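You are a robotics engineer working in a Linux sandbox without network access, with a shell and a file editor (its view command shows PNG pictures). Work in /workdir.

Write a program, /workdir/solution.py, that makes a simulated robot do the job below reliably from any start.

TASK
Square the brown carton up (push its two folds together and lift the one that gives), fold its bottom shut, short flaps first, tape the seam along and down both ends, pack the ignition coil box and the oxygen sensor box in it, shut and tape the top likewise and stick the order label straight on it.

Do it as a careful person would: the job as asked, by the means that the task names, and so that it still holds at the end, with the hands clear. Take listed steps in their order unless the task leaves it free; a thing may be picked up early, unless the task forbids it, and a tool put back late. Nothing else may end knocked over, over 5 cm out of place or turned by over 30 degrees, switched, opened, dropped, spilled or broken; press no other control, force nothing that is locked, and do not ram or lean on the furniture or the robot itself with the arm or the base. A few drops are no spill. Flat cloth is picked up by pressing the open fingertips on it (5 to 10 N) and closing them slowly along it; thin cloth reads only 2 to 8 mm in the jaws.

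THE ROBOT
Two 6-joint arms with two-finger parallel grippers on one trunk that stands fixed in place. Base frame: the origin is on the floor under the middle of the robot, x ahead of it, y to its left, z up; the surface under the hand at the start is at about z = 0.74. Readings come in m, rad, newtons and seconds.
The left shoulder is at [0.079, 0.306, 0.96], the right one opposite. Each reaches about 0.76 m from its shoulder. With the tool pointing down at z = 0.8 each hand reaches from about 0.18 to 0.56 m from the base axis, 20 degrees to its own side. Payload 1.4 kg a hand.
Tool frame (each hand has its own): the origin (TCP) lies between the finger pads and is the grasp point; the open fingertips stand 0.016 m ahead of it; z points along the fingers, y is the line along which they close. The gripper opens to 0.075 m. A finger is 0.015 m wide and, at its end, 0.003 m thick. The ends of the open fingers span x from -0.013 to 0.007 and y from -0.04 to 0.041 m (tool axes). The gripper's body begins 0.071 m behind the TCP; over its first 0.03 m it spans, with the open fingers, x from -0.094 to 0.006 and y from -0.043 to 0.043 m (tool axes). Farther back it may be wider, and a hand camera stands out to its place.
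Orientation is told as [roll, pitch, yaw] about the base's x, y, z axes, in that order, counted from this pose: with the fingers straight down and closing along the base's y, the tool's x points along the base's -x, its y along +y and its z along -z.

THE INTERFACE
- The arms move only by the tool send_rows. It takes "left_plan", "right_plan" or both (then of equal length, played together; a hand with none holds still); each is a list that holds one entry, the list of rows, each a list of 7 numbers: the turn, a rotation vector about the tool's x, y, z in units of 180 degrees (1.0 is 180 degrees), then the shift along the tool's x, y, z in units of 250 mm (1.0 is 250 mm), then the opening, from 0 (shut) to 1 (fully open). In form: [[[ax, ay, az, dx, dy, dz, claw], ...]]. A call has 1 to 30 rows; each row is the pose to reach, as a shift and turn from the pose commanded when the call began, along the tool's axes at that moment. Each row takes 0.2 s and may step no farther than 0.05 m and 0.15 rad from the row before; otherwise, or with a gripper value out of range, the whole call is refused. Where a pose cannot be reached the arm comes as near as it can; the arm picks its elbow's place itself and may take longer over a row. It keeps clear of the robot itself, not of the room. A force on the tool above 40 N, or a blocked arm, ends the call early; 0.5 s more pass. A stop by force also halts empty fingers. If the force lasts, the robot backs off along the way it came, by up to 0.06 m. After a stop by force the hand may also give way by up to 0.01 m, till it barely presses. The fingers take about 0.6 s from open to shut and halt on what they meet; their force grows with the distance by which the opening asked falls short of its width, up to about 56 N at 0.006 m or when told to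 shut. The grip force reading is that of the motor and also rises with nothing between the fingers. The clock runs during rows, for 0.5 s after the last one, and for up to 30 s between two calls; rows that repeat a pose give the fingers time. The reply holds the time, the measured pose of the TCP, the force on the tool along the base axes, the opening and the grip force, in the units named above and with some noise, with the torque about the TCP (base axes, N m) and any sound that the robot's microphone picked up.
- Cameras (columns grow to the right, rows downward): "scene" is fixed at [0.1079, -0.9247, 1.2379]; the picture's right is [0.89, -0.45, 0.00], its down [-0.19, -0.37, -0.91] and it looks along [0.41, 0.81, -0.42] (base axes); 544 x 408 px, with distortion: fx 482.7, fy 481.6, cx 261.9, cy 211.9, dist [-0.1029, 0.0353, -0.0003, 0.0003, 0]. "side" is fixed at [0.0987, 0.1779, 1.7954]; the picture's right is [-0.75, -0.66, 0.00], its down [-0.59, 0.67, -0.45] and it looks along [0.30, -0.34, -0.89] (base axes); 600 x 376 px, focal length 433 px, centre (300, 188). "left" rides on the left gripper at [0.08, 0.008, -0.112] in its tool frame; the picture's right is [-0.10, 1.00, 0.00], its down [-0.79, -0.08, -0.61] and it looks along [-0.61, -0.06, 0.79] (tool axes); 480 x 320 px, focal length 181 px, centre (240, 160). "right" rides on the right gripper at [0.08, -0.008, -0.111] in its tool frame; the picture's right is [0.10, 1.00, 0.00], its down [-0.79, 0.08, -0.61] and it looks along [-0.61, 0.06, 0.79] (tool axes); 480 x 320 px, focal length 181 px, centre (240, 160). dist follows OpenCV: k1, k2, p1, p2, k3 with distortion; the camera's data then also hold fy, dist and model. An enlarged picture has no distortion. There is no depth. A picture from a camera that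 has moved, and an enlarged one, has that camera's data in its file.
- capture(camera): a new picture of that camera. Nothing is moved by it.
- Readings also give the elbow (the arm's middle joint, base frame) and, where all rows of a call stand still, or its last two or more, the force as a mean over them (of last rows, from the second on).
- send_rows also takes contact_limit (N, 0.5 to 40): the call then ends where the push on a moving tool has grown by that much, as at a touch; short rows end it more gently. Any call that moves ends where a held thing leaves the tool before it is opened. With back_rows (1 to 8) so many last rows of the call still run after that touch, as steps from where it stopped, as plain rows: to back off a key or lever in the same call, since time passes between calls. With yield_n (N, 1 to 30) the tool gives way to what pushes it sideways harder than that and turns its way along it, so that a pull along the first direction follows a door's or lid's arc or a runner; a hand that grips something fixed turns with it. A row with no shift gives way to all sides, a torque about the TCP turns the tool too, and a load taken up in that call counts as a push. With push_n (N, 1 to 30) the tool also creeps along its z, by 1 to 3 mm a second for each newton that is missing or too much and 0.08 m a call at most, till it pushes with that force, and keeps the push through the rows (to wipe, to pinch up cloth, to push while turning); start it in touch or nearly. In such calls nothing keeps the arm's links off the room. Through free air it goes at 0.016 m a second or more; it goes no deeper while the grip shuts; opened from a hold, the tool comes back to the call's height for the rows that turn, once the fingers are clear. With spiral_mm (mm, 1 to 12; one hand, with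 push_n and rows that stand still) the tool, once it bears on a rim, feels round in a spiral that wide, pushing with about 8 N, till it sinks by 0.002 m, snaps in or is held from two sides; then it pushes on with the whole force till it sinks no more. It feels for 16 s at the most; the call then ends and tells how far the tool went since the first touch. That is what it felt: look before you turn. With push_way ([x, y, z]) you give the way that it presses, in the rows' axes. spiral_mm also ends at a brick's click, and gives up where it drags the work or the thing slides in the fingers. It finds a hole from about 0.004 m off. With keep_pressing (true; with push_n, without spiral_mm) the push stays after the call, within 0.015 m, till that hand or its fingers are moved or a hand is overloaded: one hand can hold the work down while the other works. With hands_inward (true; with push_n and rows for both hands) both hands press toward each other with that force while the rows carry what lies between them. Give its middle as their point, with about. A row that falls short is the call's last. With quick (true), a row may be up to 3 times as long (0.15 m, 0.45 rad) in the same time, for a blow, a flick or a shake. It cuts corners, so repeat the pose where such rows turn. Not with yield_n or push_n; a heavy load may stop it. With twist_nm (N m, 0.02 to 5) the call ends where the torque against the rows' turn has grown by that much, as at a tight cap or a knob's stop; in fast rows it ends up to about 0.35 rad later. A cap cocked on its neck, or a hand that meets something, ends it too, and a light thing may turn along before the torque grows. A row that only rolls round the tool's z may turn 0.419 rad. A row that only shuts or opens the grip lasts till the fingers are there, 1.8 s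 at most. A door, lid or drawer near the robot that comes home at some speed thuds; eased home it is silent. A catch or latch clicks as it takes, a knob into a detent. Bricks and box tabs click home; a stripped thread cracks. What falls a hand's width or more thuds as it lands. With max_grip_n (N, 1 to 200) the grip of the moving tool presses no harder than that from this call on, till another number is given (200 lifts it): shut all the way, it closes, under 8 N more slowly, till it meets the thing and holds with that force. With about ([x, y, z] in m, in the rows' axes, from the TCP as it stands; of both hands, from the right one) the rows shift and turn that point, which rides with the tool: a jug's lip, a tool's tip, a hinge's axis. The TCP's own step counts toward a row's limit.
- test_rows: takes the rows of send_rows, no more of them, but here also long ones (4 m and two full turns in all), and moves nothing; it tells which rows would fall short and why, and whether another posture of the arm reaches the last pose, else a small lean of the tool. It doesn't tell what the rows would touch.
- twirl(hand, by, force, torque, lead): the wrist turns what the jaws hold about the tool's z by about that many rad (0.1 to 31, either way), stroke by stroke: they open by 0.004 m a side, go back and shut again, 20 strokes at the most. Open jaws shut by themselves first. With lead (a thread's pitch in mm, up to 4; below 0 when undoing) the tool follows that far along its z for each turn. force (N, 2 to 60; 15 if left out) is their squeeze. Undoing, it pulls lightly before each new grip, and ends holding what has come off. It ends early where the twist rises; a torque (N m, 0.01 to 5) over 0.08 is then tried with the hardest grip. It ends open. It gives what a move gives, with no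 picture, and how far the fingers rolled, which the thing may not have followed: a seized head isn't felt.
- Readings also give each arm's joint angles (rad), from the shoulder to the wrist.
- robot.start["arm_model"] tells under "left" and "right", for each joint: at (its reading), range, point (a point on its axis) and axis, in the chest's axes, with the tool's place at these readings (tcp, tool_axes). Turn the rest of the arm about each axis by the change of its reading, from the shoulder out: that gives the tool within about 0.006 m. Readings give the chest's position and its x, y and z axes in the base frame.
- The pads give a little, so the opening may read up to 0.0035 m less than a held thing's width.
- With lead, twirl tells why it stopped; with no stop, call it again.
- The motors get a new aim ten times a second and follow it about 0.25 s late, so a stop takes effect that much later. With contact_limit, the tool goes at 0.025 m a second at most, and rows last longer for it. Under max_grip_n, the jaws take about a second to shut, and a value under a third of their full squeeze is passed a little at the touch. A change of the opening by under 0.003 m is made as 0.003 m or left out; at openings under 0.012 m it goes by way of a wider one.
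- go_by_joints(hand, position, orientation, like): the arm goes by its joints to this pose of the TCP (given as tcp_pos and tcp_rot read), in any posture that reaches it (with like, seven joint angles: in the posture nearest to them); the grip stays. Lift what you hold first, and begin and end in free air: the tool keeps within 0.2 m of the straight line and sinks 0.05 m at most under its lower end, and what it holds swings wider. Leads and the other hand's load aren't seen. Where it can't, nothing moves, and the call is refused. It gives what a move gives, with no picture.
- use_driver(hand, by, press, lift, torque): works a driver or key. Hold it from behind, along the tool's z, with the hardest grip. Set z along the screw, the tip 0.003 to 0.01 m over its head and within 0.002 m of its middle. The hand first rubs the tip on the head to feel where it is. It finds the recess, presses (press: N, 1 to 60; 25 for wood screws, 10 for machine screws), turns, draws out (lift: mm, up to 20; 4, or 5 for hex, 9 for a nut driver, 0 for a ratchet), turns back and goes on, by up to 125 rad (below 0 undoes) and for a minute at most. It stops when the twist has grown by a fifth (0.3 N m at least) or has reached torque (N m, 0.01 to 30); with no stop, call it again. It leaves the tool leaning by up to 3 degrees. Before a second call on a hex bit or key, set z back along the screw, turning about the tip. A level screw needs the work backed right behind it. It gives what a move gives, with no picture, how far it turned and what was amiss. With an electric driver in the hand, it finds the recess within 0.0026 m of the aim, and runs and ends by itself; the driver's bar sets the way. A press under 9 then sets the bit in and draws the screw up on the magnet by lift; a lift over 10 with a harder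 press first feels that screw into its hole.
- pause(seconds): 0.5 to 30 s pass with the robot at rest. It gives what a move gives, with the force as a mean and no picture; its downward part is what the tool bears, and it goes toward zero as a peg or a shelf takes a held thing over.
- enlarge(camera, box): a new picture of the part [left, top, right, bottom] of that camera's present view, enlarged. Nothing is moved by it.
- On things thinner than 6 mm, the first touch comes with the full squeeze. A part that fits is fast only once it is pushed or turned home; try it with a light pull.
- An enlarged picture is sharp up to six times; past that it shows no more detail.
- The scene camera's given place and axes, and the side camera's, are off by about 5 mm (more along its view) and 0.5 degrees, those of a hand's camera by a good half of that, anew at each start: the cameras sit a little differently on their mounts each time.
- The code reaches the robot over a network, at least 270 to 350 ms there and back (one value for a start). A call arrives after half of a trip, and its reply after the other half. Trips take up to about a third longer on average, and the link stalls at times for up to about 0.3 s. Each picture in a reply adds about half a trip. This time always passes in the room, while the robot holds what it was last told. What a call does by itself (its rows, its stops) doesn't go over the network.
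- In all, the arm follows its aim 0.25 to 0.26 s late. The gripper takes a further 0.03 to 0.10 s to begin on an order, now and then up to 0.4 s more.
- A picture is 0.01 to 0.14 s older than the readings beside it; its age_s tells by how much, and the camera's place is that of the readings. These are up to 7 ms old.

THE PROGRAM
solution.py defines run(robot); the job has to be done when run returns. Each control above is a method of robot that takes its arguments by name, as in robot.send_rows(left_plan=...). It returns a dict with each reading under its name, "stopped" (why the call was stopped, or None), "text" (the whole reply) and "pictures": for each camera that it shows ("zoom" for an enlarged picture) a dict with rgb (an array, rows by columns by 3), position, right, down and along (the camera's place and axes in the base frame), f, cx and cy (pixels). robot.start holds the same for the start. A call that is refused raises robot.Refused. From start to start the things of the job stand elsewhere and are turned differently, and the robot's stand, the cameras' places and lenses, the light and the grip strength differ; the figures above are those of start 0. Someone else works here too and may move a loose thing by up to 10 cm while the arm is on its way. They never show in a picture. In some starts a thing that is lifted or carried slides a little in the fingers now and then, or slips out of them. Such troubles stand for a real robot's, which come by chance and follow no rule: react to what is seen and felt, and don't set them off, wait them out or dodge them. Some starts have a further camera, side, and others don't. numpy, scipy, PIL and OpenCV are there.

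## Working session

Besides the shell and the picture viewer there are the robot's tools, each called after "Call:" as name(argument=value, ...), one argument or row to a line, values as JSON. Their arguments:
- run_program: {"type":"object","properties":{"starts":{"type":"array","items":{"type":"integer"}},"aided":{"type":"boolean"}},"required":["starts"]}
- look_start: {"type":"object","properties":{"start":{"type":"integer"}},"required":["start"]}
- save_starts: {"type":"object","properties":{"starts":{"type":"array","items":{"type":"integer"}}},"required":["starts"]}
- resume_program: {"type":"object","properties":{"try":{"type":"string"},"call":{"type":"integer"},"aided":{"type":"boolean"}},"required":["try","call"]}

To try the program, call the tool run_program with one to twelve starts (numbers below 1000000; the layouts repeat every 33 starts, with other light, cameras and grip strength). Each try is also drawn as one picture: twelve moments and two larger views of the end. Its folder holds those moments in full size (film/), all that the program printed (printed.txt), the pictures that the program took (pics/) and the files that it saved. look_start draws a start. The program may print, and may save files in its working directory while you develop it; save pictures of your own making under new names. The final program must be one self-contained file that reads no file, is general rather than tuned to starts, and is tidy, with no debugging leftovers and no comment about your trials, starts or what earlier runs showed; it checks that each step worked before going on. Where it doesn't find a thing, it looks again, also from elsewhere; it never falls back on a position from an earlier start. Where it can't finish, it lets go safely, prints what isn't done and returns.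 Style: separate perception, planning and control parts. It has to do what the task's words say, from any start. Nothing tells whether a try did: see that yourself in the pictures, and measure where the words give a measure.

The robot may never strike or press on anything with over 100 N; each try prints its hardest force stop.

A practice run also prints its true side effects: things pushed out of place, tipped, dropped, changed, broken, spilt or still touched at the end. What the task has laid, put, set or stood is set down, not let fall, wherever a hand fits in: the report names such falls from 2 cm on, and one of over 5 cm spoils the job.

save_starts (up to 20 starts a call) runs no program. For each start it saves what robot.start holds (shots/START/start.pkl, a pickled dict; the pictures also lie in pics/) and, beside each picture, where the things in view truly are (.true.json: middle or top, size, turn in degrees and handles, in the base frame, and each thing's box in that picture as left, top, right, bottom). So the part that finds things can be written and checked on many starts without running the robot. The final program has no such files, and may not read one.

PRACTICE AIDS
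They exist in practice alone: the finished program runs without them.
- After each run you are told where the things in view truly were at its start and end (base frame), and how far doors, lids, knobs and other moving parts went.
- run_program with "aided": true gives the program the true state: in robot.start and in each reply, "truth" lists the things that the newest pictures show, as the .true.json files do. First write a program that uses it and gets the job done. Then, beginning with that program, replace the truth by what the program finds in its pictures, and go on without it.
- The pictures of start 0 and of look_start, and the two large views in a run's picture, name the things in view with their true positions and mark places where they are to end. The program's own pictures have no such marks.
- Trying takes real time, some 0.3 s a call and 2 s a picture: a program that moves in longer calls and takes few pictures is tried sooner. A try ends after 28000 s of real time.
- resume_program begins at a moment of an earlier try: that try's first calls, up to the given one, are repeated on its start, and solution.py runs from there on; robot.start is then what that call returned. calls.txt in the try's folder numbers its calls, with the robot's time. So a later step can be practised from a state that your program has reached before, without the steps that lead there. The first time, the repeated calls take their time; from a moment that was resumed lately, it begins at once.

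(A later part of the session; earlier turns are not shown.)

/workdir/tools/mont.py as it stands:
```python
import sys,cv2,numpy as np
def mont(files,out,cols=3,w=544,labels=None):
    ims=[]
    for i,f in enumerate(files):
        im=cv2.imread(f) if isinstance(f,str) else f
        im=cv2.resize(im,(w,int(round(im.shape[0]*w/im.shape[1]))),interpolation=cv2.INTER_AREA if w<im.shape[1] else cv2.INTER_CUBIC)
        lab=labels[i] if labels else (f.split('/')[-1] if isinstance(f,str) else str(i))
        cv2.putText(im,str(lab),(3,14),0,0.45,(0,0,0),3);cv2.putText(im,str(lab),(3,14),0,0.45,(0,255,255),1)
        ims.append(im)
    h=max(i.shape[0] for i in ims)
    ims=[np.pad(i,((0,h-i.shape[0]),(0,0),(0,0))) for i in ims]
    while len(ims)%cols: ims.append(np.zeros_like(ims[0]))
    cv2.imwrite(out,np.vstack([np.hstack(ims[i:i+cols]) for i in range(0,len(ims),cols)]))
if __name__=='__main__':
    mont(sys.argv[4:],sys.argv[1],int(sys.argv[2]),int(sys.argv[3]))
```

```bash
cd /workdir && cat src/a_geom.py src/b_plan.py src/c_control.py
```

```text
import math
import numpy as np
import cv2
from scipy.spatial.transform import Rotation
from scipy.optimize import least_squares
from scipy.spatial.distance import cdist

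DOWN = np.diag([-1.0, 1.0, -1.0])
X, Y, Z = np.eye(3)
rad = math.radians


def vec(*a):
    return np.array(a, float)


def unit(v):
    v = np.asarray(v, float)
    return v / np.linalg.norm(v)


def rot(axis, angle):
    return Rotation.from_rotvec(unit(axis) * angle).as_matrix()


def rotvec(R):
    return Rotation.from_matrix(R).as_rotvec()


def from_rotvec(v):
    return Rotation.from_rotvec(v).as_matrix()


def wrap(a, period=2 * math.pi):
    return (a + period / 2) % period - period / 2


def pose(R, p):
    T = np.eye(4)
    T[:3, :3] = R
    T[:3, 3] = p
    return T


def inv(T):
    return pose(T[:3, :3].T, -T[:3, :3].T @ T[:3, 3])


def apply(T, P):
    return np.asarray(P, float) @ T[:3, :3].T + T[:3, 3]


def shifted(T, d):
    return pose(T[:3, :3], T[:3, 3] + np.asarray(d, float))


def blend(A, B, s):
    R = A[:3, :3] @ from_rotvec(s * rotvec(A[:3, :3].T @ B[:3, :3]))
    return pose(R, A[:3, 3] * (1 - s) + B[:3, 3] * s)


def gap(A, B):
    return (np.linalg.norm(A[:3, 3] - B[:3, 3]),
            np.linalg.norm(rotvec(A[:3, :3].T @ B[:3, :3])))


def tool_axes(z, x_hint):
    """Tool orientation with the fingers along z and the camera's side towards x_hint."""
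    z = unit(z)
    x = unit(np.asarray(x_hint, float) - z * np.dot(x_hint, z))
    return np.column_stack([x, np.cross(z, x), z])


def from_rpy(rpy):
    return Rotation.from_euler('xyz', rpy).as_matrix() @ DOWN


def to_rpy(R):
    return Rotation.from_matrix(R @ DOWN.T).as_euler('xyz')


class Kinematics:
    """Closed-form kinematics of one arm; its measures come from the robot's own arm model."""
    USED = [0, 1, 3, 4, 5, 6]

    def __init__(self, model, chest):
        at = np.array(model['at'])[self.USED]
        point = np.array(model['point'])[self.USED] + chest
        self.range = np.array(model['range'])[self.USED]
        self.mirror = float(np.sign(model['axis'][0][2]))
        self.base = vec(point[0][0], point[0][1], point[1][2])
        self.offset = np.linalg.norm((point[1] - point[0])[:2])
        self.upper = np.linalg.norm(point[2] - point[1])
        self.fore = np.linalg.norm(point[3] - point[2])
        plane = rot(Z, self.mirror * at[0])
        fore = plane.T @ (point[3] - point[2])
        self.fore_angle = math.atan2(fore[0], fore[2]) - at[1] - at[2]
        pitch = at[1] + at[2] + at[3]
        link = plane @ vec(math.sin(pitch), 0, math.cos(pitch))
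        self.link = float(np.dot(point[4] - point[3], link))
        centre = point[3] + link * self.link
        self.tool = np.array(model['tool_axes']) @ (np.array(model['tcp']) + chest - centre)

    def chain(self, q):
        """Shoulder, elbow, wrist and wrist centre, the tool's axes and the TCP, for one posture or many."""
        q = np.asarray(q)
        yaw, pitch = self.mirror * q[..., 0], q[..., 1:4].sum(-1)
        out = np.stack([np.cos(yaw), np.sin(yaw), 0 * yaw], -1)
        points = [self.base + out * self.offset]
        for length, a in ((self.upper, q[..., 1]), (self.fore, q[..., 1] + q[..., 2] + self.fore_angle), (self.link, pitch)):
            points.append(points[-1] + length * (out * np.sin(a)[..., None] + Z * np.cos(a)[..., None]))
        wrist = Rotation.from_euler('ZYX', np.stack([yaw, pitch - math.pi, self.mirror * (math.pi / 2 - q[..., 4])], -1))
        R = wrist.as_matrix() @ DOWN @ Rotation.from_rotvec(self.mirror * q[..., 5:6] * Z).as_matrix()
        return points, R, points[-1] + R @ self.tool

    def fk(self, q):
        return pose(*self.chain(q)[1:])

    def ik(self, T):
        """Joint angles for a tool pose, and their least distance from a limit (below 0: out of reach)."""
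        R = T[:3, :3]
        w = T[:3, 3] - R @ self.tool - self.base
        yaw = math.atan2(w[1], w[0])
        c, s = math.cos(yaw), math.sin(yaw)
        M = np.array([[c, s, 0], [-s, c, 0], [0, 0, 1]]) @ R
        zx, zy, zz = M[:, 2]
        bend = math.asin(max(-1, min(1, zy)))
        pitch = math.atan2(zx, zz) % (2 * math.pi)
        x0 = vec(math.cos(pitch), 0, -math.sin(pitch))
        roll = math.atan2(-np.dot(x0, M[:, 1]), np.dot(x0, M[:, 0]))
        r = math.hypot(w[0], w[1]) - self.offset - self.link * math.sin(pitch)
        h = w[2] - self.link * math.cos(pitch)
        d = math.hypot(r, h)
        cosine = (d * d - self.upper ** 2 - self.fore ** 2) / (2 * self.upper * self.fore)
        elbow = math.acos(max(-1, min(1, cosine)))
        shoulder = math.atan2(r, h) - math.atan2(self.fore * math.sin(elbow), self.upper + self.fore * math.cos(elbow))
        q = vec(self.mirror * yaw, shoulder, elbow - self.fore_angle, 0, math.pi / 2 - self.mirror * bend, self.mirror * roll)
        q[3] = wrap(pitch - q[1] - q[2])
        margin = min(np.min(q - self.range[:, 0]), np.min(self.range[:, 1] - q))
        if cosine > 0.95:
            margin = min(margin, 5 * (0.99 - cosine))
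        return q, float(margin)

    def jacobian(self, q):
        """Rows: the TCP's shift and turn for a small turn of each joint."""
        points, R, tcp = self.chain(q)
        plane = rot(Z, self.mirror * q[0])
        bend_axis = -self.mirror * plane @ rot(Y, q[1] + q[2] + q[3] - math.pi) @ X
        axes = [self.mirror * Z, plane[:, 1], plane[:, 1], plane[:, 1], bend_axis, self.mirror * R[:, 2]]
        pivots = [self.base, *points, points[3]]
        return np.array([np.r_[np.cross(a, tcp - p), a] for a, p in zip(axes, pivots)]).T

    STIFFNESS = vec(80, 80, 80, 10, 10, 10)

    def loaded(self, T, *loads):
        """The pose to command so that the soft arm stands at T while it exerts these (force, point) loads."""
        q = self.ik(T)[0]
        wrench = sum((np.r_[f, np.cross(np.asarray(p) - T[:3, 3], f)] for f, p in loads), np.zeros(6))
        return self.fk(q + self.jacobian(q).T @ wrench / self.STIFFNESS)


TABLE = 0.74


class Block:
    """A box that the arms have to keep clear of."""

    def __init__(self, T, low, high):
        low, high = vec(*low), vec(*high)
        self.T, self.half = pose(T[:3, :3], apply(T, (low + high) / 2)), (high - low) / 2

    def distance(self, P):
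        d = np.abs((P - self.T[:3, 3]) @ self.T[:3, :3]) - self.half
        return np.linalg.norm(np.maximum(d, 0), axis=-1) + np.minimum(d.max(-1), 0)


TRUNK = [Block(np.eye(4), (-0.3, -0.43, 0), (0.17, 0.43, 0.856)), Block(np.eye(4), (-0.1, -0.05, 0), (0, 0.05, 2))]


def hand_balls(width):
    """Balls (x, y, z, radius) in the tool frame that cover the gripper and its camera."""
    finger = [(0.002, 0.001, 0.011, 0.006), (-0.006, 0.003, -0.004, 0.011), (-0.01, 0.007, -0.025, 0.016),
              (-0.03, 0.006, -0.025, 0.012), (-0.012, 0.01, -0.05, 0.018), (-0.048, 0.01, -0.048, 0.015),
              (-0.083, 0.01, -0.06, 0.015)]
    balls = [(x, s * (y + width / 2), z, r) for x, y, z, r in finger for s in (1, -1)]
    balls += [(x, y, -0.076, 0.016) for x in (-0.008, -0.044, -0.08) for y in (-0.03, 0.03)]
    balls += [(-0.044, 0, -0.11, 0.033), (-0.044, 0, -0.166, 0.04), (0.01, 0, -0.123, 0.012), (0.045, 0, -0.123, 0.012),
              (0.085, 0, -0.123, 0.024)]
    return np.array(balls)


def arm_balls(kin, Q, balls):
    """Centres (postures x balls x 3) and radii of the balls that cover an arm and what it carries."""
    (shoulder, elbow, wrist, centre), R, tcp = kin.chain(Q)
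    across = np.cross(Z, (shoulder - kin.base) / kin.offset)
    motor = np.cross(across, (wrist - centre) / kin.link)
    links = [elbow + (wrist - elbow) * s for s in (0, 0.25, 0.5, 0.75, 1)] + [(shoulder + elbow) / 2, centre + motor * 0.064]
    centres = np.concatenate([np.stack(links, 1), np.einsum('nij,mj->nmi', R, balls[:, :3]) + tcp[:, None]], 1)
    return centres, np.r_[0.055, 0.04, 0.04, 0.04, 0.045, 0.045, 0.035, balls[:, 3]]


def clearance(kin, Q, balls, blocks, other=None):
    """For each posture, the least gap to the table, the trunk, the blocks and the other arm's balls."""
    P, r = arm_balls(kin, np.atleast_2d(Q), balls)
    gaps = [P[..., 2] - TABLE] + [b.distance(P) for b in TRUNK + list(blocks)]
    if other is not None:
        gaps.append((cdist(P.reshape(-1, 3), other[0][0]) - other[1]).min(1).reshape(P.shape[:2]))
    return (np.min(gaps, 0) - r).min(1)


def route(kin, q0, q1, room, margin=0.035):
    """A short, smooth way between two postures that keeps the margin where it can; room(Q) gives the gaps."""
    s = np.linspace(0, 1, 25)[:, None]
    line = q0 + (q1 - q0) * s
    ends = room(line[[0, -1]])
    want = np.minimum(margin, np.minimum(ends[0] + 0.15 * s, ends[1] + 0.15 * (1 - s)))[:, 0]
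    if np.all(room(line) >= want - 0.003):
        return line
    low, high = np.minimum(kin.range[:, 0] + 0.06, line.min(0)), np.maximum(kin.range[:, 1] - 0.06, line.max(0))
    low[2] = min(0.75, line[:, 2].min())
    bumps = np.sin(math.pi * s * (1, 2, 3)) / (1, 2, 3)
    rng, best = np.random.default_rng(0), np.zeros((3, 6))
    for spread in (0.4, 0.3, 0.2, 0.15, 0.1, 0.07, 0.05):
        bends = best + rng.normal(size=(70, 3, 6)) * spread * rng.uniform(0, 1.5, (70, 1, 1))
        bends[0] = best
        Q = np.clip(line + bumps @ bends, low, high)
        short = np.maximum(0, want - room(Q.reshape(-1, 6)).reshape(len(Q), -1))
        cost = np.linalg.norm(np.diff(Q, axis=1), axis=2).sum(1) + 20 * short.sum(1) + 150 * short.max(1)
        best, way = bends[cost.argmin()], Q[cost.argmin()]
    return way
class Hand:
    """What is known of one arm: its last order and its last readings."""

    def __init__(self, side, start):
        self.side = side
        self.kin = Kinematics(start['arm_model'][side], vec(*start['chest position']))
        self.read(start)
        self.cmd = self.pose.copy()
        self.claw = min(1.0, self.width / 0.075)

    def read(self, reply):
        s = self.side
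        if s + '_tcp_pos' not in reply:
            return
        self.pose = pose(from_rpy(reply[s + '_tcp_rot']), reply[s + '_tcp_pos'])
        self.q = np.array(reply[s + '_joint angles'])[Kinematics.USED]
        self.force = np.array(reply[s + '_ft_force'])
        self.width = reply[s + '_gripper_width']
        self.squeeze = reply[s + '_finger_force']

    load = np.zeros((0, 4))

    def balls(self):
        return np.vstack([hand_balls(max(self.width, self.claw * 0.075)), self.load])

    def within_reach(self, T):
        q, margin = self.kin.ik(T)
        if margin > 0.01:
            return T
        near = self.kin.fk(np.clip(q, self.kin.range[:, 0] + 0.01, self.kin.range[:, 1] - 0.01))
        if gap(near, T)[0] > 0.015:
            raise RuntimeError('%s hand cannot reach %s %s' % (self.side, T[:3, 3], self.kin.ik(T)))
        return near


class Rig:
    """Turns poses into rows and keeps the hands' state."""

    def __init__(self, robot):
        self.robot = robot
        self.left, self.right = Hand('left', robot.start), Hand('right', robot.start)
        self.reply = robot.start

    def take(self, reply):
        self.reply = reply
        self.left.read(reply)
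        self.right.read(reply)
        return reply

    def play(self, plans, **options):
        """plans: {hand: [(pose, claw), ...]}, one entry a row."""
        count = max(len(p) for p in plans.values())
        plans = {h: [(h.within_reach(T), claw) for T, claw in plan] for h, plan in plans.items()}
        for first in range(0, count, 30):
            args, last = {}, {}
            for hand, plan in plans.items():
                plan = (plan + [plan[-1]] * count)[first:min(first + 30, count)]
                back = inv(hand.cmd)
                rows = []
                for T, claw in plan:
                    D = back @ T
                    rows.append([float(v) for v in (*(rotvec(D[:3, :3]) / math.pi), *(D[:3, 3] / 0.25), claw)])
                args[hand.side + '_plan'] = [rows]
                last[hand] = plan[-1]
            reply = self.take(self.robot.send_rows(**args, **options))
            for hand, (T, claw) in last.items():
                hand.cmd, hand.claw = (hand.pose.copy() if reply['stopped'] else T.copy()), claw
            if reply['stopped']:
                break
        return reply

    def move(self, goals, step=0.03, turn=0.12, settle=0, **options):
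        """goals: {hand: [pose or (pose, claw), ...]}; the hands pass their way points together."""
        plans = {h: [] for h in goals}
        now = {h: (h.cmd, h.claw) for h in goals}
        for i in range(max(len(g) for g in goals.values())):
            nxt = {h: g[min(i, len(g) - 1)] for h, g in goals.items()}
            nxt = {h: g if isinstance(g, tuple) else (g, now[h][1]) for h, g in nxt.items()}
            n = max(1, *(math.ceil(max(d / step, a / turn) - 1e-6) for d, a in (gap(now[h][0], nxt[h][0]) for h in goals)))
            for h in goals:
                (A, a), (B, b) = now[h], nxt[h]
                plans[h] += [(blend(A, B, k / n), a + (b - a) * k / n) for k in range(1, n + 1)]
            now = nxt
        for h in goals:
            plans[h] += [plans[h][-1]] * settle
        return self.play(plans, **options)

    def grip(self, claws, rows=4, **options):
        return self.play({h: [(h.cmd, c)] * rows for h, c in claws.items()}, **options)

    def room(self, hand, blocks, load=None):
        """The function that tells the gaps of that arm's postures to the blocks and to the other arm."""
        other = self.left if hand is self.right else self.right
        still = arm_balls(other.kin, other.kin.ik(other.cmd)[0][None], other.balls())
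        return lambda Q: clearance(hand.kin, Q, hand.balls(), blocks, still)

    def travel(self, hand, goal, blocks, then=(), **options):
        """Goes round the blocks to the goal, and on through the poses in then."""
        room = self.room(hand, blocks)
        way = route(hand.kin, hand.kin.ik(hand.cmd)[0], hand.kin.ik(hand.within_reach(goal))[0], room)
        log('      route', hand.side, np.round(room(way)[[0, -1]], 3), round(room(way)[2:-2].min(), 3))
        poses, kept = [hand.kin.fk(q) for q in way], [hand.cmd]
        for T, after in zip(poses[1:], poses[2:]):
            d, a = gap(kept[-1], after)
            if d > 0.035 or a > 0.13:
                kept.append(T)
        return self.move({hand: kept[1:] + [goal, *then]}, step=0.035, turn=0.13, **options)
```

```bash
cd /workdir && cat src/d_job.py exp/dev.py exp/e14.py exp/e15.py exp/e16.py
```

```text
TIP = vec(0.002, 0, 0.016)


GUN_ROLL = vec(0.035, 0.0075, 0)
GUN_ROLLER = vec(0.1415, -0.0505, 0)
GUN_WEIGHT = 4.7


def push(h, T, F, at=TIP):
    return shifted(h.kin.loaded(T, (F, apply(T, at))), np.asarray(F) * 0.0004)


def gun_grasp(flip, t):
    return pose(tool_axes((math.sin(rad(t)), 0, -math.cos(rad(t))), X if flip else -X), (-0.055, -0.0125, 0))


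def with_gun(h, G, g, *loads):
    return h.kin.loaded(G @ g, (Z * GUN_WEIGHT, apply(G, (0.02, 0, 0))), *loads)


def park_gun(rig, G):
    R = rig.right
    roll = apply(G, GUN_ROLL)
    Rp = rot(Z, rad(35))
    P = pose(Rp, vec(np.clip(roll[0], .42, .50), -.57, .769) - Rp @ GUN_ROLL)
    g = gun_grasp(0, 10)
    R.claw = 1
    rig.move({R: joint_path(R, eased(R, shifted(G @ g, Z * .08))) + [shifted(G @ g, -Z * .004)]})
    rig.grip({R: 0}, max_grip_n=200)
    rig.move({R: [with_gun(R, shifted(G, Z * .025), g), with_gun(R, shifted(P, Z * .025), g), shifted(P @ g, -Z * .004)]}, step=.02)
    rig.grip({R: 1})
    rig.move({R: [eased(R, shifted(R.cmd, Z * .08))]})
    return P


def eased(h, T, want=0.08, at=(0, 0, 0)):
    """T, leaned away from the shoulder as far as is needed to reach it."""
    side = np.cross(unit((T[:3, 3] - h.kin.base) * (1, 1, 0)), Z)
    turns = [rot(side, rad(a)) @ T[:3, :3] for a in range(0, 70, 2)]
    tries = [pose(R, apply(T, at) - R @ at) for R in turns]
    return next((U for U in tries if h.kin.ik(U)[1] > want), T)


def item_grasp(flip, t):
    return pose(tool_axes((math.sin(rad(t)), 0, -math.cos(rad(t))), X if flip else -X), (0, 0, 0.006))


def move_item(rig, h, A, B, width):
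    g = next(g for g in (item_grasp(f, s * t) for t in (0, 15, 30, 45) for s in (1, -1) for f in (0, 1)) if h.kin.ik(A @ g)[1] > .1)
    a = A @ g
    b = max((B @ pose(rot(Z, k * math.pi), 0) @ g for k in (0, 1)), key=lambda T: h.kin.ik(T)[1])
    h.claw = 1
    rig.move({h: joint_path(h, eased(h, shifted(a, Z * .08))) + [a]})
    rig.grip({h: 0}, max_grip_n=15); log('width', h.width)
    rig.move({h: [eased(h, shifted(a, Z * .08))]})
    rig.move({h: joint_path(h, eased(h, shifted(b, Z * .08))) + [shifted(b, Z * .004)]}); show(rig, 'put', h.side[0])
    rig.grip({h: 1})
    rig.move({h: [eased(h, shifted(b, Z * .08))]})


def slide_carton(rig, C, W):
    L, R = rig.left, rig.right
    spot = {L: vec(-0.06, 0, 0.012), R: vec(0.19, 0, 0.012)}
    def at(h, F, dz=0):
        p = apply(F, spot[h]) + Z * dz
        out = unit((p - h.kin.base) * (1, 1, 0))
        o = tool_axes(-Z + out * max(.1, 3 * (np.linalg.norm((p - h.kin.base)[:2]) - .38)), -out)
        return pose(o, p - o @ TIP)
    L.claw = R.claw = 0
    rig.move({h: joint_path(h, at(h, C, .06)) + [at(h, C, .0)] for h in spot})
    rig.move({h: [push(h, at(h, C), -7 * Z)] for h in spot}, step=.01); show(rig, 'press')
    n = 8
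    way = [blend(C, W, k / n) for k in range(n + 1)]
    rig.move({h: [push(h, at(h, F), -7 * Z + 3.5 * unit(at(h, F)[:3, 3] - at(h, E)[:3, 3])) for E, F in zip(way, way[1:])] for h in spot}, step=.008); show(rig, 'slid')
    rig.move({h: [at(h, W), at(h, W, .06)] for h in spot}, step=.015)


def square_up(rig, C, over=152):
    L, R = rig.left, rig.right
    ex, ey = C[:3, 0], C[:3, 1]
    def at(x, y, z): return apply(C, (x, y, z))
    def ori(t, f=3): return rot(ex, rad(f)) @ tool_axes(-Z * math.cos(rad(t)) + ex * math.sin(rad(t)), -ey)
    def tp(o, p, f): return pose(o, p - o @ f)
    lead = {L: TIP - Y * .003, R: TIP + Y * .007}
    PL, PR = tp(ori(30), at(-.12, 0, .022), lead[L]), tp(ori(-45), at(.27, 0, .028), lead[R])
    L.claw, R.claw = 0, .008 / .075
    rig.move({L: joint_path(L, shifted(PL, Z * .04)) + [PL], R: joint_path(R, shifted(PR, Z * .04)) + [PR]}, max_grip_n=15)
    for h in (L, R):
        rig.move({h: [shifted(h.cmd, (0, 0, -0.04))]}, contact_limit=4); show(rig, 'down', h.side[0])
    TL, TR = shifted(L.pose, ex * .013), shifted(R.pose, -ex * .013)
    floor = {L: apply(L.pose, lead[L])[2] - .003, R: apply(R.pose, lead[R])[2] - .009}
    rig.move({L: [push(L, TL, ex * F - 3 * Z) for F in (2, 7)], R: [push(R, TR, -ex * F - 3 * Z) for F in (2, 7)]}, step=.007); show(rig, 'pinch')
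    tips = {h: apply(inv(C), apply(h.pose, lead[h])) for h in (L, R)}
    log(tips[L], tips[R], floor)
    half = (tips[R][0] - tips[L][0] + .0056 - .36) / 2
    def left(t, F, back=0, up=0):
        p = at(tips[L][0] - .0028 - back, tips[L][1], 0) * (1, 1, 0) + Z * (floor[L] + .003 + up)
        return push(L, tp(ori(t), p, lead[L]), F * ex - 3 * Z * (F > 0))
    def right(th, t, radial, along, r=.15):
        c, s = math.cos(rad(th)), math.sin(rad(th))
        p = at(tips[R][0] + .0028 - .15 + r * c, tips[R][1], 0) * (1, 1, 0) + Z * (floor[R] + .004 + r * s)
        return push(R, tp(ori(-t, 3 + th / 10), p, lead[R]), -radial * (ex * c + Z * s) + along * (Z * c - ex * s), lead[R])
    way = ((2, 22, -2), (8, 22, .8), (14, 16, 1), (22, 11, 1.2), (33, 9, 1.4), (45, 8, 1.6))
    rig.move({R: [right(th, 45, a, b) for th, a, b in way], L: [left(30 - th / 6, a * math.cos(rad(th))) for th, a, b in way]}, step=.008)
    show(rig, 'at45'); log(np.linalg.norm(apply(L.pose, lead[L]) - apply(R.pose, lead[R])))
    way = ((60, 45, 4), (75, 45, 2.5), (90, 45, 1), (103, 40, .5))
    rig.move({R: [right(th, t, 7, 1.7) for th, t, F in way], L: [left(24, F) for th, t, F in way]}, step=.008); show(rig, 'at103')
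    rig.move({L: [left(24, 0, .04, .03), left(24, 0, .14, .13)]}); show(rig, 'left off')
    rig.move({R: [right(115, 33, 5, 1.8), right(127, 26, 3.5, 2), right(140, 20, 2, 2), right(over, 15, 1, 2)]}, step=.008); show(rig, 'over')
    rig.move({R: [right(th, 15, 0, 0, r) for th, r in ((135, .155), (120, .16), (105, .17), (95, .19))]}, step=.012); show(rig, 'free')


def pinch_pose(c, psi, side, al, a0, beta, flat, out=0.0):
    ey = rot(Z, psi) @ Y; ex = rot(Z, psi) @ X; inward = -side * ey
    z = math.cos(beta) * (rot(ey, al + a0) @ ex) + math.sin(beta) * inward
    R = tool_axes(z, flat * inward)
    return pose(R, vec(*c) + side * ey * (0.105 + out) - R @ TIP)


def flap_grasp(p, psi, pitch, r=.05):
    ex = rot(Z, psi) @ X
    zt = ex * math.cos(rad(pitch)) - Z * math.sin(rad(pitch))
    return pose(tool_axes(zt, np.cross(ex, Z)), p - zt * r)


def stand_up(rig, H, psi, c, ps):
    L, R = rig.left, rig.right
    G = flap_grasp
    ex, ey = rot(Z, psi) @ X, rot(Z, psi) @ Y
    A = shifted(G(H, psi, 25), -Z * .018)
    R.claw = 1
    up = G(H + Z * .09 - ex * .02, psi, 45, .09)
    rig.move({R: joint_path(R, up) + [shifted(A, -ex * .055 + Z * .03), shifted(A, -ex * .045 + Z * .005), A]}); show(rig, 'pre', 'r')
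    rig.move({R: [(G(H, psi, 15), .25)]}, step=.004, max_grip_n=200)
    rig.grip({R: 0}, rows=2); show(rig, 'grip', 'r'); log(R.width, R.squeeze)
    def at(x, y, z): return (H + ex * x + ey * y) * (1, 1, 0) + Z * (TABLE + z)
    rig.move({R: [G(at(0, .008, .19), psi, 38), G(at(.01, .016, .228), psi, 60), G(at(.02, .016, .25), psi, 78)]}, step=.012, turn=.08); show(rig, 'hang', 'r')
    e2 = rot(Z, ps) @ X
    def roll(al):
        a = rad(al + 40)
        return c - e2 * .075 - e2 * .232 * math.cos(a) + Z * .232 * math.sin(a)
    rig.move({R: [G(roll(72) + Z * .025, ps, 78)]}, step=.012, turn=.06); show(rig, 'carried', 'r')
    left = np.cross(Z, e2)
    rig.move({R: [G(roll(al) + left * s, ps, 78) for al, s in ((74, .003), (82, .008), (90, .012))]}, step=.008); show(rig, 'down', 'r')
    rig.grip({R: .5}, rows=2)
    rig.move({R: [eased(R, shifted(R.cmd, Z * .06))]}, step=.015); show(rig, 'free', 'r')
import os, time, pickle, json
np.set_printoptions(precision=4, suppress=True, linewidth=200)
_log = open('log.txt', 'w')
def log(*a):
    print(*a, file=_log, flush=True)
_n = [0]
def keep(p, tag):
    _n[0] += 1
    name = 'v%03d_%s' % (_n[0], tag)
    cv2.imwrite(name + '.png', p['rgb'][:, :, ::-1])
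    json.dump({k: (v.tolist() if hasattr(v, 'tolist') else v) for k, v in p.items() if k != 'rgb'}, open(name + '.json', 'w'))
    return p
def show(rig, tag='', hands='lr'):
    for h in (rig.left, rig.right):
        if h.side[0] in hands:
            log(tag, h.side[0], 'p', np.round(h.pose[:3,3],3), 'err', np.round(1000*(h.pose[:3,3]-h.cmd[:3,3])), 'rot', np.round(np.degrees(rotvec(h.pose[:3,:3]@h.cmd[:3,:3].T)),1), 'F', h.force, 'w', h.width, 'm %.2f'%h.kin.ik(h.cmd)[1], (rig.reply['stopped'] or '')[:90])
_fixed = {}
def zoom(robot, cam, P, size, tag='z'):
    if cam in ('left','right'):
        p = robot.capture(camera=cam)['pictures'][cam]
    else:
        if cam not in _fixed:
            _fixed[cam] = robot.start['pictures'][cam] if cam in robot.start.get('pictures',{}) else robot.capture(camera=cam)['pictures'][cam]
        p = _fixed[cam]
    d = np.asarray(P) - p['position']; z = d @ p['along']
    u = p['f']*(d@p['right'])/z + p['cx']; v = p['f']*(d@p['down'])/z + p['cy']; r = p['f']*size/2/z
    H, W = p['rgb'].shape[:2]
    box = [int(max(0,u-r*W/H)), int(max(0,v-r)), int(min(W,u+r*W/H)), int(min(H,v+r))]
    r = robot.enlarge(camera=cam, box=box)
    note_truth(r)
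    return keep(r['pictures']['zoom'], tag)
TRUTH = {}
def note_truth(r):
    t = r.get('truth')
    if t is None: return
    TRUTH['_now'] = []
    for x in (t['things'] if isinstance(t, dict) else t):
        TRUTH[x['name']] = x; TRUTH['_now'].append(x['name'])
def angles(r=None, tag=''):
    if r is not None: note_truth(r)
    s = ''
    for n in sorted(TRUTH.get('_now', [])):
        x = TRUTH[n]
        if 'now' in x: s += ' %s=%.0f' % (''.join(w[0] for w in n.split()[2:]), x['now'])
        elif n == 'brown carton': s += ' C=%s yaw %.0f tilt %s' % (x['centre'], x['yaw'], x['tilt'])
    log(tag, '   T:', s)
def save_state(rig, name, **kw):
    pickle.dump(dict(hands={h.side: dict(h.__dict__) | {'kin': h.kin.__dict__} for h in (rig.left, rig.right)}, kw=kw), open(name + '.pkl', 'wb'))
    log('STATE', name, 'time', rig.reply.get('time_s'))
def load_state(robot, path):
    d = pickle.load(open('/workdir/runs/' + path + '.pkl', 'rb'))
    rig = Rig.__new__(Rig); rig.robot = robot; rig.reply = robot.start
    for side, hd in d['hands'].items():
        h = Hand.__new__(Hand); h.__dict__.update(hd); h.kin = Kinematics.__new__(Kinematics); h.kin.__dict__.update(hd['kin']); setattr(rig, side, h)
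    return rig, d['kw']
def tip_pose(R, tip, at=(-0.003, 0, 0.016)):
    return pose(R, np.asarray(tip) - R @ np.asarray(at))
def carton_from_truth():
    a, b = TRUTH['brown carton left wall'], TRUTH['brown carton inside']
    R = rot(Z, rad(b['yaw']))
    return pose(R, vec(*(np.array(a['centre']) + R @ vec(0.030, 0, 0))[:2], 0.74))
_rec = open('rec.pkl', 'wb')
_play = Rig.play
def _play2(self, plans, **o):
    r = _play(self, plans, **o)
    pickle.dump(dict(cmd={h.side: h.cmd for h in (self.left, self.right)}, moved=[h.side for h in plans], r={k: v for k, v in r.items() if k not in ('pictures', 'text')}), _rec); _rec.flush()
    return r
Rig.play = _play2
def brief(r=None):
    if r is not None: note_truth(r)
    s = ''
    for n in sorted(TRUTH.get('_now', [])):
        x = TRUTH[n]
        if 'now' in x and (abs(x['now']) > 0.5 and n not in ('brown carton back wall','brown carton right wall')): s += ' %s=%.0f' % (''.join(w[0] for w in n.split()[2:]), x['now'])
        elif n == 'brown carton': s += ' C=%s y%.0f t%s' % (x['centre'], x['yaw'], x['tilt'])
    return s
def angles(r=None, tag=''): log(tag, '   T:', brief(r))
def show(rig, tag='', hands='lr'):
    s = str(tag)
    for h in (rig.left, rig.right):
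        if h.side[0] in hands:
            s += ' | %s %s e%s F%s' % (h.side[0], np.round(h.pose[:3,3]*1000).astype(int).tolist(), np.round(1000*(h.pose[:3,3]-h.cmd[:3,3])).astype(int).tolist(), np.round(h.force).astype(int).tolist())
    log(s.replace(', ', ' '), brief(rig.reply).replace(', ', ' '), (rig.reply['stopped'] or '')[:70])
_play3 = Rig.play
def _play4(self, plans, **o):
    r = _play3(self, plans, **o)
    extra = [l for l in r['text'].split('\n') if not l.startswith(('left_','right_','chest','time_s','left joints','right joints','stopped in row','truth'))]
    if extra: log('   TEXT', str(extra)[:400])
    return r
Rig.play = _play4
def gunpose(c,phi,s,z,lam):
    w=vec(math.cos(phi),math.sin(phi),0); u=np.cross(Z,w)
    gx=-Z*math.cos(lam)-u*math.sin(lam); R=np.column_stack([gx,np.cross(-w,gx),-w])
    return pose(R,vec(*c,z)+u*s-R@vec(.1415,-.0505,0))
def gun_truth():
    t=TRUTH.get('red tape gun'); return t and (t['centre'],t['yaw'],t['tilt'])
def joint_path(h,T,n=8):
    q0=h.kin.ik(h.cmd)[0]; q1=h.kin.ik(T)[0]
    return [h.kin.fk(q0+(q1-q0)*k/n) for k in range(1,n+1)]
def thing(n):
    t=TRUTH[n]; return pose(rot(Z,rad(t['yaw'])),t['centre'])
def lying_from_truth():
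    t=TRUTH['brown carton']; return pose(rot(Z,rad(t['yaw'])),(*t['centre'][:2],0.74))
def standing_from_truth():
    a,b=TRUTH['brown carton'],TRUTH['brown carton back wall']
    psi=rad(a['yaw']+90); c=(vec(*a['centre'])+vec(*b['centre']))/2
    return pose(rot(Z,psi),(c[0],c[1],c[2]+.051))
def on_wall(h):
    t=TRUTH.get('brown carton %s wall'%h.side,TRUTH['brown carton'])
    return np.round((apply(h.pose,TIP)-t['centre'])*1000).astype(int).tolist()
def creases():
    """name -> (crease midpoint, inward normal) of the standing carton, from truth."""
    t=TRUTH['brown carton']; th=rad(TRUTH['brown carton left wall']['now'])
    cx=rot(Z,rad(t['yaw']))@X; ex=np.cross(Z,cx); c=vec(*t['centre'])+Z*.051
    d=cx*math.cos(th)+ex*math.sin(th); n=np.cross(d,Z)
    return dict(front=(c,ex),back=(c+.15*d,-ex),left=(c-.105*cx+.075*d,n),right=(c+.105*cx+.075*d,-n))
def held(H,n,a,cam,r=.045,s=.035,lean=0):
    u=Z*math.cos(rad(a))+n*math.sin(rad(a))
    return pose(tool_axes(-u-cam*math.tan(rad(lean)),cam),H+u*r+cam*s)
def flaps():
    return ' '.join('%s=%.0f'%(''.join(w[0] for w in n.split()[2:]),x['now']) for n,x in sorted(TRUTH.items()) if 'now' in x and abs(x['now'])>1.5 and n not in ('brown carton back wall','brown carton right wall'))
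def ramp(h,H,n,x,z,lam,F,s=0,yaw=0):
    c=vec(-.003-s*.707,0,.016-s*.707)
    o=tool_axes(-Z-n*math.tan(rad(lam)),rot(Z,rad(yaw))@-n)
    return push(h,eased(h,pose(o,H+n*x+Z*z-o@c),.1,c),F,c)
def arc(a,r=.075,t=.004): return r*math.sin(rad(a))-t*math.cos(rad(a)), r*math.cos(rad(a))+t*math.sin(rad(a))
def standing_frame():
    cr=creases(); c=(cr['back'][0]+cr['front'][0])/2; ex=cr['front'][1]
    return pose(np.column_stack([ex,np.cross(Z,ex),Z]),c)
def others(top=.075):
    B=[Block(thing('leaflet') if 'leaflet' in TRUTH else pose(rot(Z,rad(-89)),(.723,-.099,.873)),(-.21,-.1,-.135),(.21,.1,.135))]
    if top is not None: B.append(Block(standing_frame(),(-.08,-.115,-.18),(.08,.115,top)))
    return B
def end_grip(H,n,ey,a,ins=.03,r=.068,p=5):
    u=Z*math.cos(rad(a))+n*math.sin(rad(a))
    o=tool_axes(-ey-u*math.tan(rad(p)),-u)
    return pose(o,H+u*r+ey*(.105-ins)-o@TIP)
def twist(h,T,F,M,at):
    a=unit(np.cross(M,Z)); f=np.cross(M,a)/.2
    return shifted(h.kin.loaded(T,(F,at),(f,at+a*.1),(-f,at-a*.1)),F*.0004)
def long_flap(rig,side,W=None):
    L=rig.left; L.claw=1
    H,n=creases()[side]; ey=np.cross(Z,n)*(1 if side=='front' else -1)
    rig.travel(L,end_grip(H,n,ey,0,-.04),others(),[end_grip(H,n,ey,0)]); show(rig,'pre','l')
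    rig.grip({L:0},rows=4,max_grip_n=200); show(rig,'grip','l'); log(L.width)
    if W is not None:
        ey=W[:3,1]; n=W[:3,0]*(1 if side=='front' else -1); H=W[:3,3]-n*.075
        rig.move({L:[end_grip(H,n,ey,0)]},step=.008); show(rig,'set','l')
    rig.move({L:[twist(L,end_grip(H,n,ey,a),-Z*(M/.15+1.5),np.cross(Z,n)*M,H+ey*.05) for a,M in ((10,.3),(20,.6),(30,.8),(45,.55),(60,.55),(70,.55),(77,.55))]},step=.008,turn=.08); show(rig,'rolled','l')
    rig.take(robot_.pause(seconds=10))
    rig.move({L:[end_grip(H,n,ey,45)]},step=.008,turn=.1); show(rig,'back','l')
    rig.grip({L:.3},rows=3)
    rig.move({L:[end_grip(H,n,ey,45,-.04)]},step=.015); show(rig,'free','l')

GUN_BALLS=np.array([(.035,.0075,0,.062),(.1,-.02,0,.04),(.138,-.045,0,.033),(-.06,-.0125,0,.025),(-.1,-.0125,0,.025),(-.14,-.0125,0,.025)])
def lp(L,W,x,z,F,w=.075,y=.06):
    o=tool_axes(-Z-W[:3,1]*math.tan(rad(33)),W[:3,1])
    return push(L,pose(o,apply(W,(x,y,z))-o@TIP),F),w/.075
def short_flap(rig,side,yaw,hold):
    R=rig.right; R.claw=0
    H,n=creases()[side]; H=H-Z*.004+n*.002
    rig.travel(R,ramp(R,H,n,0,.125,30,0*Z,.02,yaw),others(),[ramp(R,H,n,0,.087,30,0*Z,.02,yaw)])
    rig.move({R:[ramp(R,H,n,*arc(a),lam,-V*Z+n*V*math.tan(rad(45-lam)),s,yaw) for a,lam,s,V in ((0,30,.02,7),(20,30,.02,8),(40,30,.02,8),(55,33,.02,7),(70,36,.02,6),(85,38,.02,6))]},step=.008); show(rig,'ramp','r')
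    def tip(x,z,lam,V,f=0): return ramp(R,H,n,x,z,lam,-V*Z-n*f,0,yaw)
    rig.move({R:[tip(.055,.002,20,6),tip(.055,0,0,6),tip(.052,-.015,0,5),tip(.05,-.028,0,4,1)]},step=.008); show(rig,'deep','r')
    for i in range(3):
        d=apply(R.pose,TIP)[2]-(H[2]-.037)
        if abs(d)>.002: rig.move({R:[shifted(R.cmd,-Z*d)]},step=.004); show(rig,'  %.3f'%d,'r')
    for i in range(hold//30): rig.take(robot_.pause(seconds=30))
    show(rig,'held','r')
    rig.move({R:[tip(.052,-.02,0,2),tip(.055,0,0,0),tip(.055,.035,0,0),tip(.055,.1,15,0)]},step=.008); show(rig,'  rest','r')
def run(robot):
    global robot_; robot_=robot
    rig,kw=load_state(robot,'033_start13/stood'); L,R=rig.left,rig.right
    look=lambda: zoom(robot,'side',(.42,-.15,.85),0.6)
    look()
    short_flap(rig,'right',0,30); look()
    short_flap(rig,'left',-10,30)
    look(); save_state(rig,'short')
    cr=creases(); H,n=cr['back']; cam=np.cross(Z,n); ex=-n; ey=-cam
    R.claw=1; L.claw=1
    G=lambda a,r=.05: held(H,n,a,cam,r,.08,0)
    rig.travel(R,G(15,.12),others(),[G(15,.09),G(10)]); show(rig,'pre','r')
    rig.grip({R:0},rows=4,max_grip_n=200); show(rig,'grip','r'); log(R.width)
    ex=rot(Z,rad(22))@X; ey=np.cross(Z,ex); c=vec(.40,-.15,.917); H=c+ex*.075; n=-ex; cam=-ey
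    rig.move({R:[shifted(R.cmd,Z*.008),shifted(G(10),Z*.008),G(10)]},step=.008); show(rig,'set','r')
    for a in (16,23,30,40,48):
        rig.move({R:[push(R,G(a),-4*Z)]},step=.008,turn=.06); show(rig,a,'r'); log('      M',rig.reply['right_moment'])
    look()
    def lp(x,z,F,w=.075,y=.07):
        o=tool_axes(-Z-ey*math.tan(rad(33)),ey)
        return push(L,pose(o,c+ex*x+ey*y+Z*z-o@TIP),F),w/.075
    rig.travel(L,lp(-.06,.11,0*Z)[0],others(),[lp(-.06,.062,0*Z)]); show(rig,'pre')
    for a,f in ((0,1),(15,4),(30,5),(45,4)):
        x,z=arc(a,.062)
        rig.move({L:[lp(x-.073+.0375,z,ex*f-Z*f*.8)],R:[push(R,G(48),-3*Z-ex*f*.7)]},step=.008); show(rig,a)
    rig.move({L:[lp(0,.036,-6*Z,.055)],R:[push(R,G(52),-2*Z)]},step=.008); show(rig,'straddle')
    look()
    rig.grip({R:.35},rows=3); rig.move({R:[(G(52,.11),.35),(eased(R,shifted(G(30,.16),-ey*.05)),.35)]},step=.015); show(rig,'off')
    for z,V,w in ((.025,10,.045),(.012,15,.035),(.004,20,.03),(.004,24,.03)):
        rig.move({L:[lp(0,z,-V*Z,w)]},step=.008); show(rig,V,'l')
    look(); save_state(rig,'shut')
def run(robot):
    global robot_; robot_=robot
    rig,kw=load_state(robot,'039_start13/short'); L,R=rig.left,rig.right
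    look=lambda: zoom(robot,'side',(.42,-.15,.85),0.6)
    look()
    G=pose(rot(Z,rad(34)),(.471,-.592,.769)); g=gun_grasp(1,15); R.claw=1
    rig.travel(R,eased(R,shifted(G@g,Z*.08)),others(),[shifted(G@g,-Z*.004)]); show(rig,'gun','r')
    rig.grip({R:0},max_grip_n=200); log(R.width)
    g=inv(G)@R.pose; g[2,3]=0; log(g)
    rig.move({R:[with_gun(R,shifted(G,Z*.06),g)]},step=.015)
    R.load=np.c_[apply(inv(g),GUN_BALLS[:,:3]),GUN_BALLS[:,3]]
    look()
    W=pose(rot(Z,rad(22)),(.40,-.15,.917))
    long_flap(rig,'back',W); look()
    long_flap(rig,'front',W); look()
    W=standing_frame(); log(W[:3,3])
    L.claw=1
    rig.travel(L,lp(L,W,-.005,.1,0*Z)[0],others(.06),[lp(L,W,-.005,.045,0*Z)]); show(rig,'pre','l')
    keep(robot.capture(camera='left')['pictures']['left'],'L'); look()
    for z,V,w in ((.038,3,.065),(.03,7,.05),(.022,11,.04),(.012,15,.033),(.004,19,.03),(.004,24,.03)):
        rig.move({L:[lp(L,W,-.005,z,-V*Z,w)]},step=.008); show(rig,V,'l')
    look(); W=standing_frame(); phi=math.atan2(W[1,0],W[0,0])
    rig.travel(R,with_gun(R,gunpose(W[:2,3],phi,-.16,.875,rad(-3)),g),others(.01)); show(rig,'gun at','r')
    look(); log(gun_truth(),gunpose(W[:2,3],phi,-.16,.875,rad(-3))[:3,3])
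    keep(robot.capture(camera='right')['pictures']['right'],'R')
    zoom(robot,'scene',apply(W,(0,-.1,.03)),0.45)
    save_state(rig,'shut',g=g,W=W)
def run(robot):
    rig,kw=load_state(robot,'041_start13/shut'); L,R=rig.left,rig.right; g,W=kw['g'],kw['W']
    look=lambda y=0: zoom(robot,'scene',apply(W,(0,y,0)),0.36)
    side=lambda: zoom(robot,'side',apply(W,(0,0,0)),0.45)
    phi=math.atan2(W[1,0],W[0,0]); ey=W[:3,1]
    def T(s,z,lam,fu=0,fz=0):
        G=gunpose(W[:2,3],phi,s,z,rad(lam)); F=ey*fu+Z*fz
        return shifted(with_gun(R,G,g,(F,apply(G,GUN_ROLLER))),F*.0004)
    def go(*ws,**k):
        rig.move({R:[T(*w) for w in ws]},step=.008,turn=.06,**k); G=R.pose@inv(g)
        show(rig,ws[-1],'r'); log('      roller',np.round(1000*apply(inv(W),apply(G,GUN_ROLLER))),gun_truth())
    rig.move({L:[lp(L,W,-.005,.008,-16*Z,.03)]},step=.008); show(rig,'hold','l')
    side(); keep(robot.capture(camera='left')['pictures']['left'],'L')
    go((-.14,.868,-3)); go((-.121,.868,-3,4)); look(-.08)
    go((-.121,.89,-3,4,2)); look(-.08)
    go((-.121,.919,-3,4,2)); go((-.117,.928,0,4,-2),(-.109,.931,3,3,-6)); look(-.08)
    go((-.07,.931,5,3,-8)); go((-.025,.931,5,3,-8)); look(-.05); side()
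    keep(robot.capture(camera='left')['pictures']['left'],'L')
    save_state(rig,'half',g=g,W=W)
    rig.move({L:[lp(L,W,-.005,.008,0*Z,.03),lp(L,W,-.005,.06,0*Z,.03,.09)]},step=.015); show(rig,'off','l'); side()
```

```bash
cd /workdir
tools/last.sh 3 520; cat tools/dry.py; cat tools/util.py; cat tools/build.sh tools/last.sh
```

```text
runs/042_start13
hold | l [393 -82 940] e[36 -47 82] F[-1 0 19]  C=[0.362 -0.173 0.866] y-64 t90 bbf=90 btf=2 fbf=90 lbf=90 ltf=1 lw=90 rbf=90 
(-0.14 0.868 -3) | r [513 -307 1068] e[-6 -1 -34] F[3 -2 -3]  C=[0.362 -0.173 0.866] y-64 t90 bbf=90 btf=2 fbf=90 lbf=90 ltf=1 lw=90 rbf=90 
      roller [   3. -145.  -45.] ([0.52, -0.32, 1.007], 112.0, 90)
   TEXT ['heard: rip']
(-0.121 0.868 -3 4) | r [503 -289 1069] e[10 -27 -16] F[3 -4 -4]  C=[0.362 -0.173 0.866] y-64 t90 bbf=90 btf=2 fbf=90 lbf=90 ltf=1 lw=90 rbf=90 
      roller [   4. -122.  -43.] ([0.512, -0.304, 1.009], 108.0, 91)
   TEXT ['heard: rip']
(-0.121 0.89 -3 4 2) | r [502 -287 1098] e[9 -27 -25] F[3 -4 -4]  C=[0.362 -0.173 0.866] y-64 t90 bbf=90 btf=2 fbf=90 lbf=90 ltf=1 lw=90 rbf=90 
      roller [   7. -122.  -16.] ([0.512, -0.302, 1.037], 93.0, 92)
   TEXT ['heard: rip']
(-0.121 0.919 -3 4 2) | r [492 -265 1121] e[0 -5 -31] F[2 0 -4]  C=[0.362 -0.173 0.866] y-64 t90 bbf=90 btf=2 fbf=90 lbf=90 ltf=1 lw=90 rbf=90 
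      roller [ -1. -77.  14.] ([0.498, -0.273, 1.06], 116.0, 91)
   TEXT ['heard: snap, rip']
(-0.109 0.931 3 3 -6) | r [475 -240 1124] e[0 2 14] F[1 0 5]  C=[0.362 -0.173 0.866] y-64 t90 bbf=90 btf=2 fbf=90 lbf=90 ltf=1 lw=90 rbf=90 
      roller [-10. -61.  12.] ([0.481, -0.252, 1.065], 130.0, 89)
   TEXT ['heard: rip']
(-0.07 0.931 5 3 -8) | r [459 -202 1128] e[9 0 35] F[3 -1 5]  C=[0.362 -0.173 0.866] y-64 t90 bbf=90 btf=2 fbf=90 lbf=90 ltf=1 lw=90 rbf=90 
      roller [ -4. -35.  13.] ([0.468, -0.219, 1.07], 133.0, 90)
   TEXT ['heard: rip']
(-0.025 0.931 5 3 -8) | r [440 -164 1130] e[9 0 35] F[1 -2 4]  C=[0.362 -0.173 0.866] y-64 t90 bbf=90 btf=2 fbf=90 lbf=90 ltf=1 lw=90 rbf=90 
      roller [-2.  5. 14.] ([0.451, -0.181, 1.071], 135.0, 90)
STATE half time 342.4
off | l [382 -56 982] e[-1 0 -10] F[2 -1 0]  C=[0.362 -0.173 0.866] y-64 t90 bbf=90 btf=2 fbf=90 lbf=90 ltf=1 lw=90 rbf=90 
"""dry run of solution.py on a purely kinematic stand-in: dry.py START [state.pkl]"""
import sys,os,runpy,copy,traceback
sys.path.insert(0,'/workdir/tools')
from util import *
os.makedirs('/tmp/dry',exist_ok=True); os.chdir('/tmp/dry')
G=runpy.run_path('/workdir/solution.py')
class Mock:
    class Refused(Exception): pass
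    def __init__(s,n,state=None):
        s.start=start(n); s.start['truth']=list(truth(n).values()); s.t=0; s.calls=0
        s.kin={h:G['Kinematics'](s.start['arm_model'][h],np.array(s.start['chest position'])) for h in('left','right')}
        s.T={h:G['pose'](G['from_rpy'](s.start[h+'_tcp_rot']),s.start[h+'_tcp_pos']) for h in s.kin}; s.w={h:0.075 for h in s.kin}
        if state:
            d=pickle.load(open('/workdir/runs/'+state+'.pkl','rb'))
            for h in s.kin: s.T[h]=d['hands'][h]['cmd'].copy(); s.w[h]=d['hands'][h]['width']
            import re
            run,name=state.split('/'); t=float(re.findall('STATE %s time (.*)'%name,open('/workdir/runs/%s/log.txt'%run).read())[-1]); T={x['name']:x for x in s.start['truth']}
            for x in recs(run):
                if x['r']['time_s']<=t+.01 and x['r'].get('truth'):
                    tt=x['r']['truth']; T.update({y['name']:y for y in (tt['things'] if isinstance(tt,dict) else tt)})
            s.start['truth']=list(T.values())
            print('call',[l.split()[0] for l in open('/workdir/runs/%s/calls.txt'%run) if len(l.split())>1 and l.split()[1]=='%.1f'%t])
    def rep(s,stopped=None):
        r=dict(s.start); r['stopped']=stopped; r['time_s']=s.t; s.calls+=1
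        for h,T in s.T.items():
            q=s.kin[h].ik(T)[0]
            r[h+'_tcp_pos']=T[:3,3].tolist(); r[h+'_tcp_rot']=G['to_rpy'](T[:3,:3]).tolist(); r[h+'_joint angles']=[q[0],q[1],0,*q[2:]]; r[h+'_gripper_width']=s.w[h]
        return r
    def send_rows(s,**k):
        for h in s.kin:
            if h+'_plan' in k:
                rows=k[h+'_plan'][0]; T0=s.T[h]; assert len(rows)<=30
                for r in rows:
                    T=T0@G['pose'](G['from_rotvec'](np.array(r[:3])*np.pi),np.array(r[3:6])*.25)
                    d,a=G['gap'](T,s.T[h]); assert d<=0.05 and a<=0.15,(d,a); assert 0<=r[6]<=1
                    if 'contact_limit' in k and G['apply'](T,(0,0,0.016))[2]<0.739: return s.rep('touch')
                    s.T[h]=T; s.w[h]=r[6]*0.075
        s.t+=0.2*len(rows)+0.9
        return s.rep()
    def test_rows(s,**k): return s.rep()
    def pause(s,seconds): s.t+=seconds; return s.rep()
    def capture(s,camera): return s.rep()
    def enlarge(s,camera,box):
        r=s.rep(); r['pictures']={'zoom':s.start['pictures'][camera]}; return r
m=Mock(int(sys.argv[1]),sys.argv[2] if len(sys.argv)>2 else None)
try: G['run'](m); print('dry ok',m.calls,'calls',round(m.t),'s')
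except Exception as e:
    tb=traceback.extract_tb(e.__traceback__); print('DRY FAIL',repr(e)); print('\n'.join(f'  {t.lineno} {t.line[:150]}' for t in tb[1:4]))
import json,glob,pickle,numpy as np,cv2,sys
sys.path.insert(0,'/workdir/tools')
from mont import mont
def loadpic(f):
    p=json.load(open(f[:-4]+'.json'))
    for k in('position','right','down','along'): p[k]=np.array(p[k])
    p['rgb']=cv2.imread(f)[:,:,::-1].copy()
    return p
def proj(p,P):
    d=np.asarray(P,float)-p['position']
    z=d@p['along']; x=d@p['right']/z; y=d@p['down']/z
    if 'dist' in p:
        k1,k2,p1,p2,k3=p['dist']; r=x*x+y*y; g=1+k1*r+k2*r*r+k3*r**3
        x,y=x*g+2*p1*x*y+p2*(r+2*x*x),y*g+p1*(r+2*y*y)+2*p2*x*y
    u=np.stack([p['f']*x+p['cx']-0.5,p.get('fy',p['f'])*y+p['cy']-0.5],-1)
    u[z<=0.01]=-1e4
    return u
def ortho(p,z=0.74,x0=0.0,x1=1.0,y0=-0.8,y1=0.6,res=0.003):
    xs=np.arange(x1,x0,-res); ys=np.arange(y1,y0,-res)
    X,Y=np.meshgrid(xs,ys,indexing='ij')
    u=proj(p,np.stack([X,Y,np.full_like(X,z)],-1)).astype(np.float32)
    return cv2.remap(p['rgb'][:,:,::-1],u[...,0],u[...,1],cv2.INTER_LINEAR)
def truth(s):
    T={}
    for f in glob.glob(f'/workdir/shots/{s}/pics/*.true.json'):
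        for t in json.load(open(f))['things']: T[t['name']]=t
    return T
def start(s): return pickle.load(open(f'/workdir/shots/{s}/start.pkl','rb'))
def recs(run):
    out=[]; f=open(f'/workdir/runs/{run}/rec.pkl','rb')
    while True:
        try: out.append(pickle.load(f))
        except EOFError: return out
#!/bin/bash
cd /workdir; cat src/*.py exp/dev.py exp/$1.py > solution.py; python3 -m py_compile solution.py
#!/bin/bash
# usage: last.sh cols width [glob]
cd /workdir; d=$(ls -d runs/* | tail -1); echo $d; cat $d/log.txt; python3 tools/mont.py view/a.png ${1:-4} ${2:-420} $d/${3:-v*}.png
```

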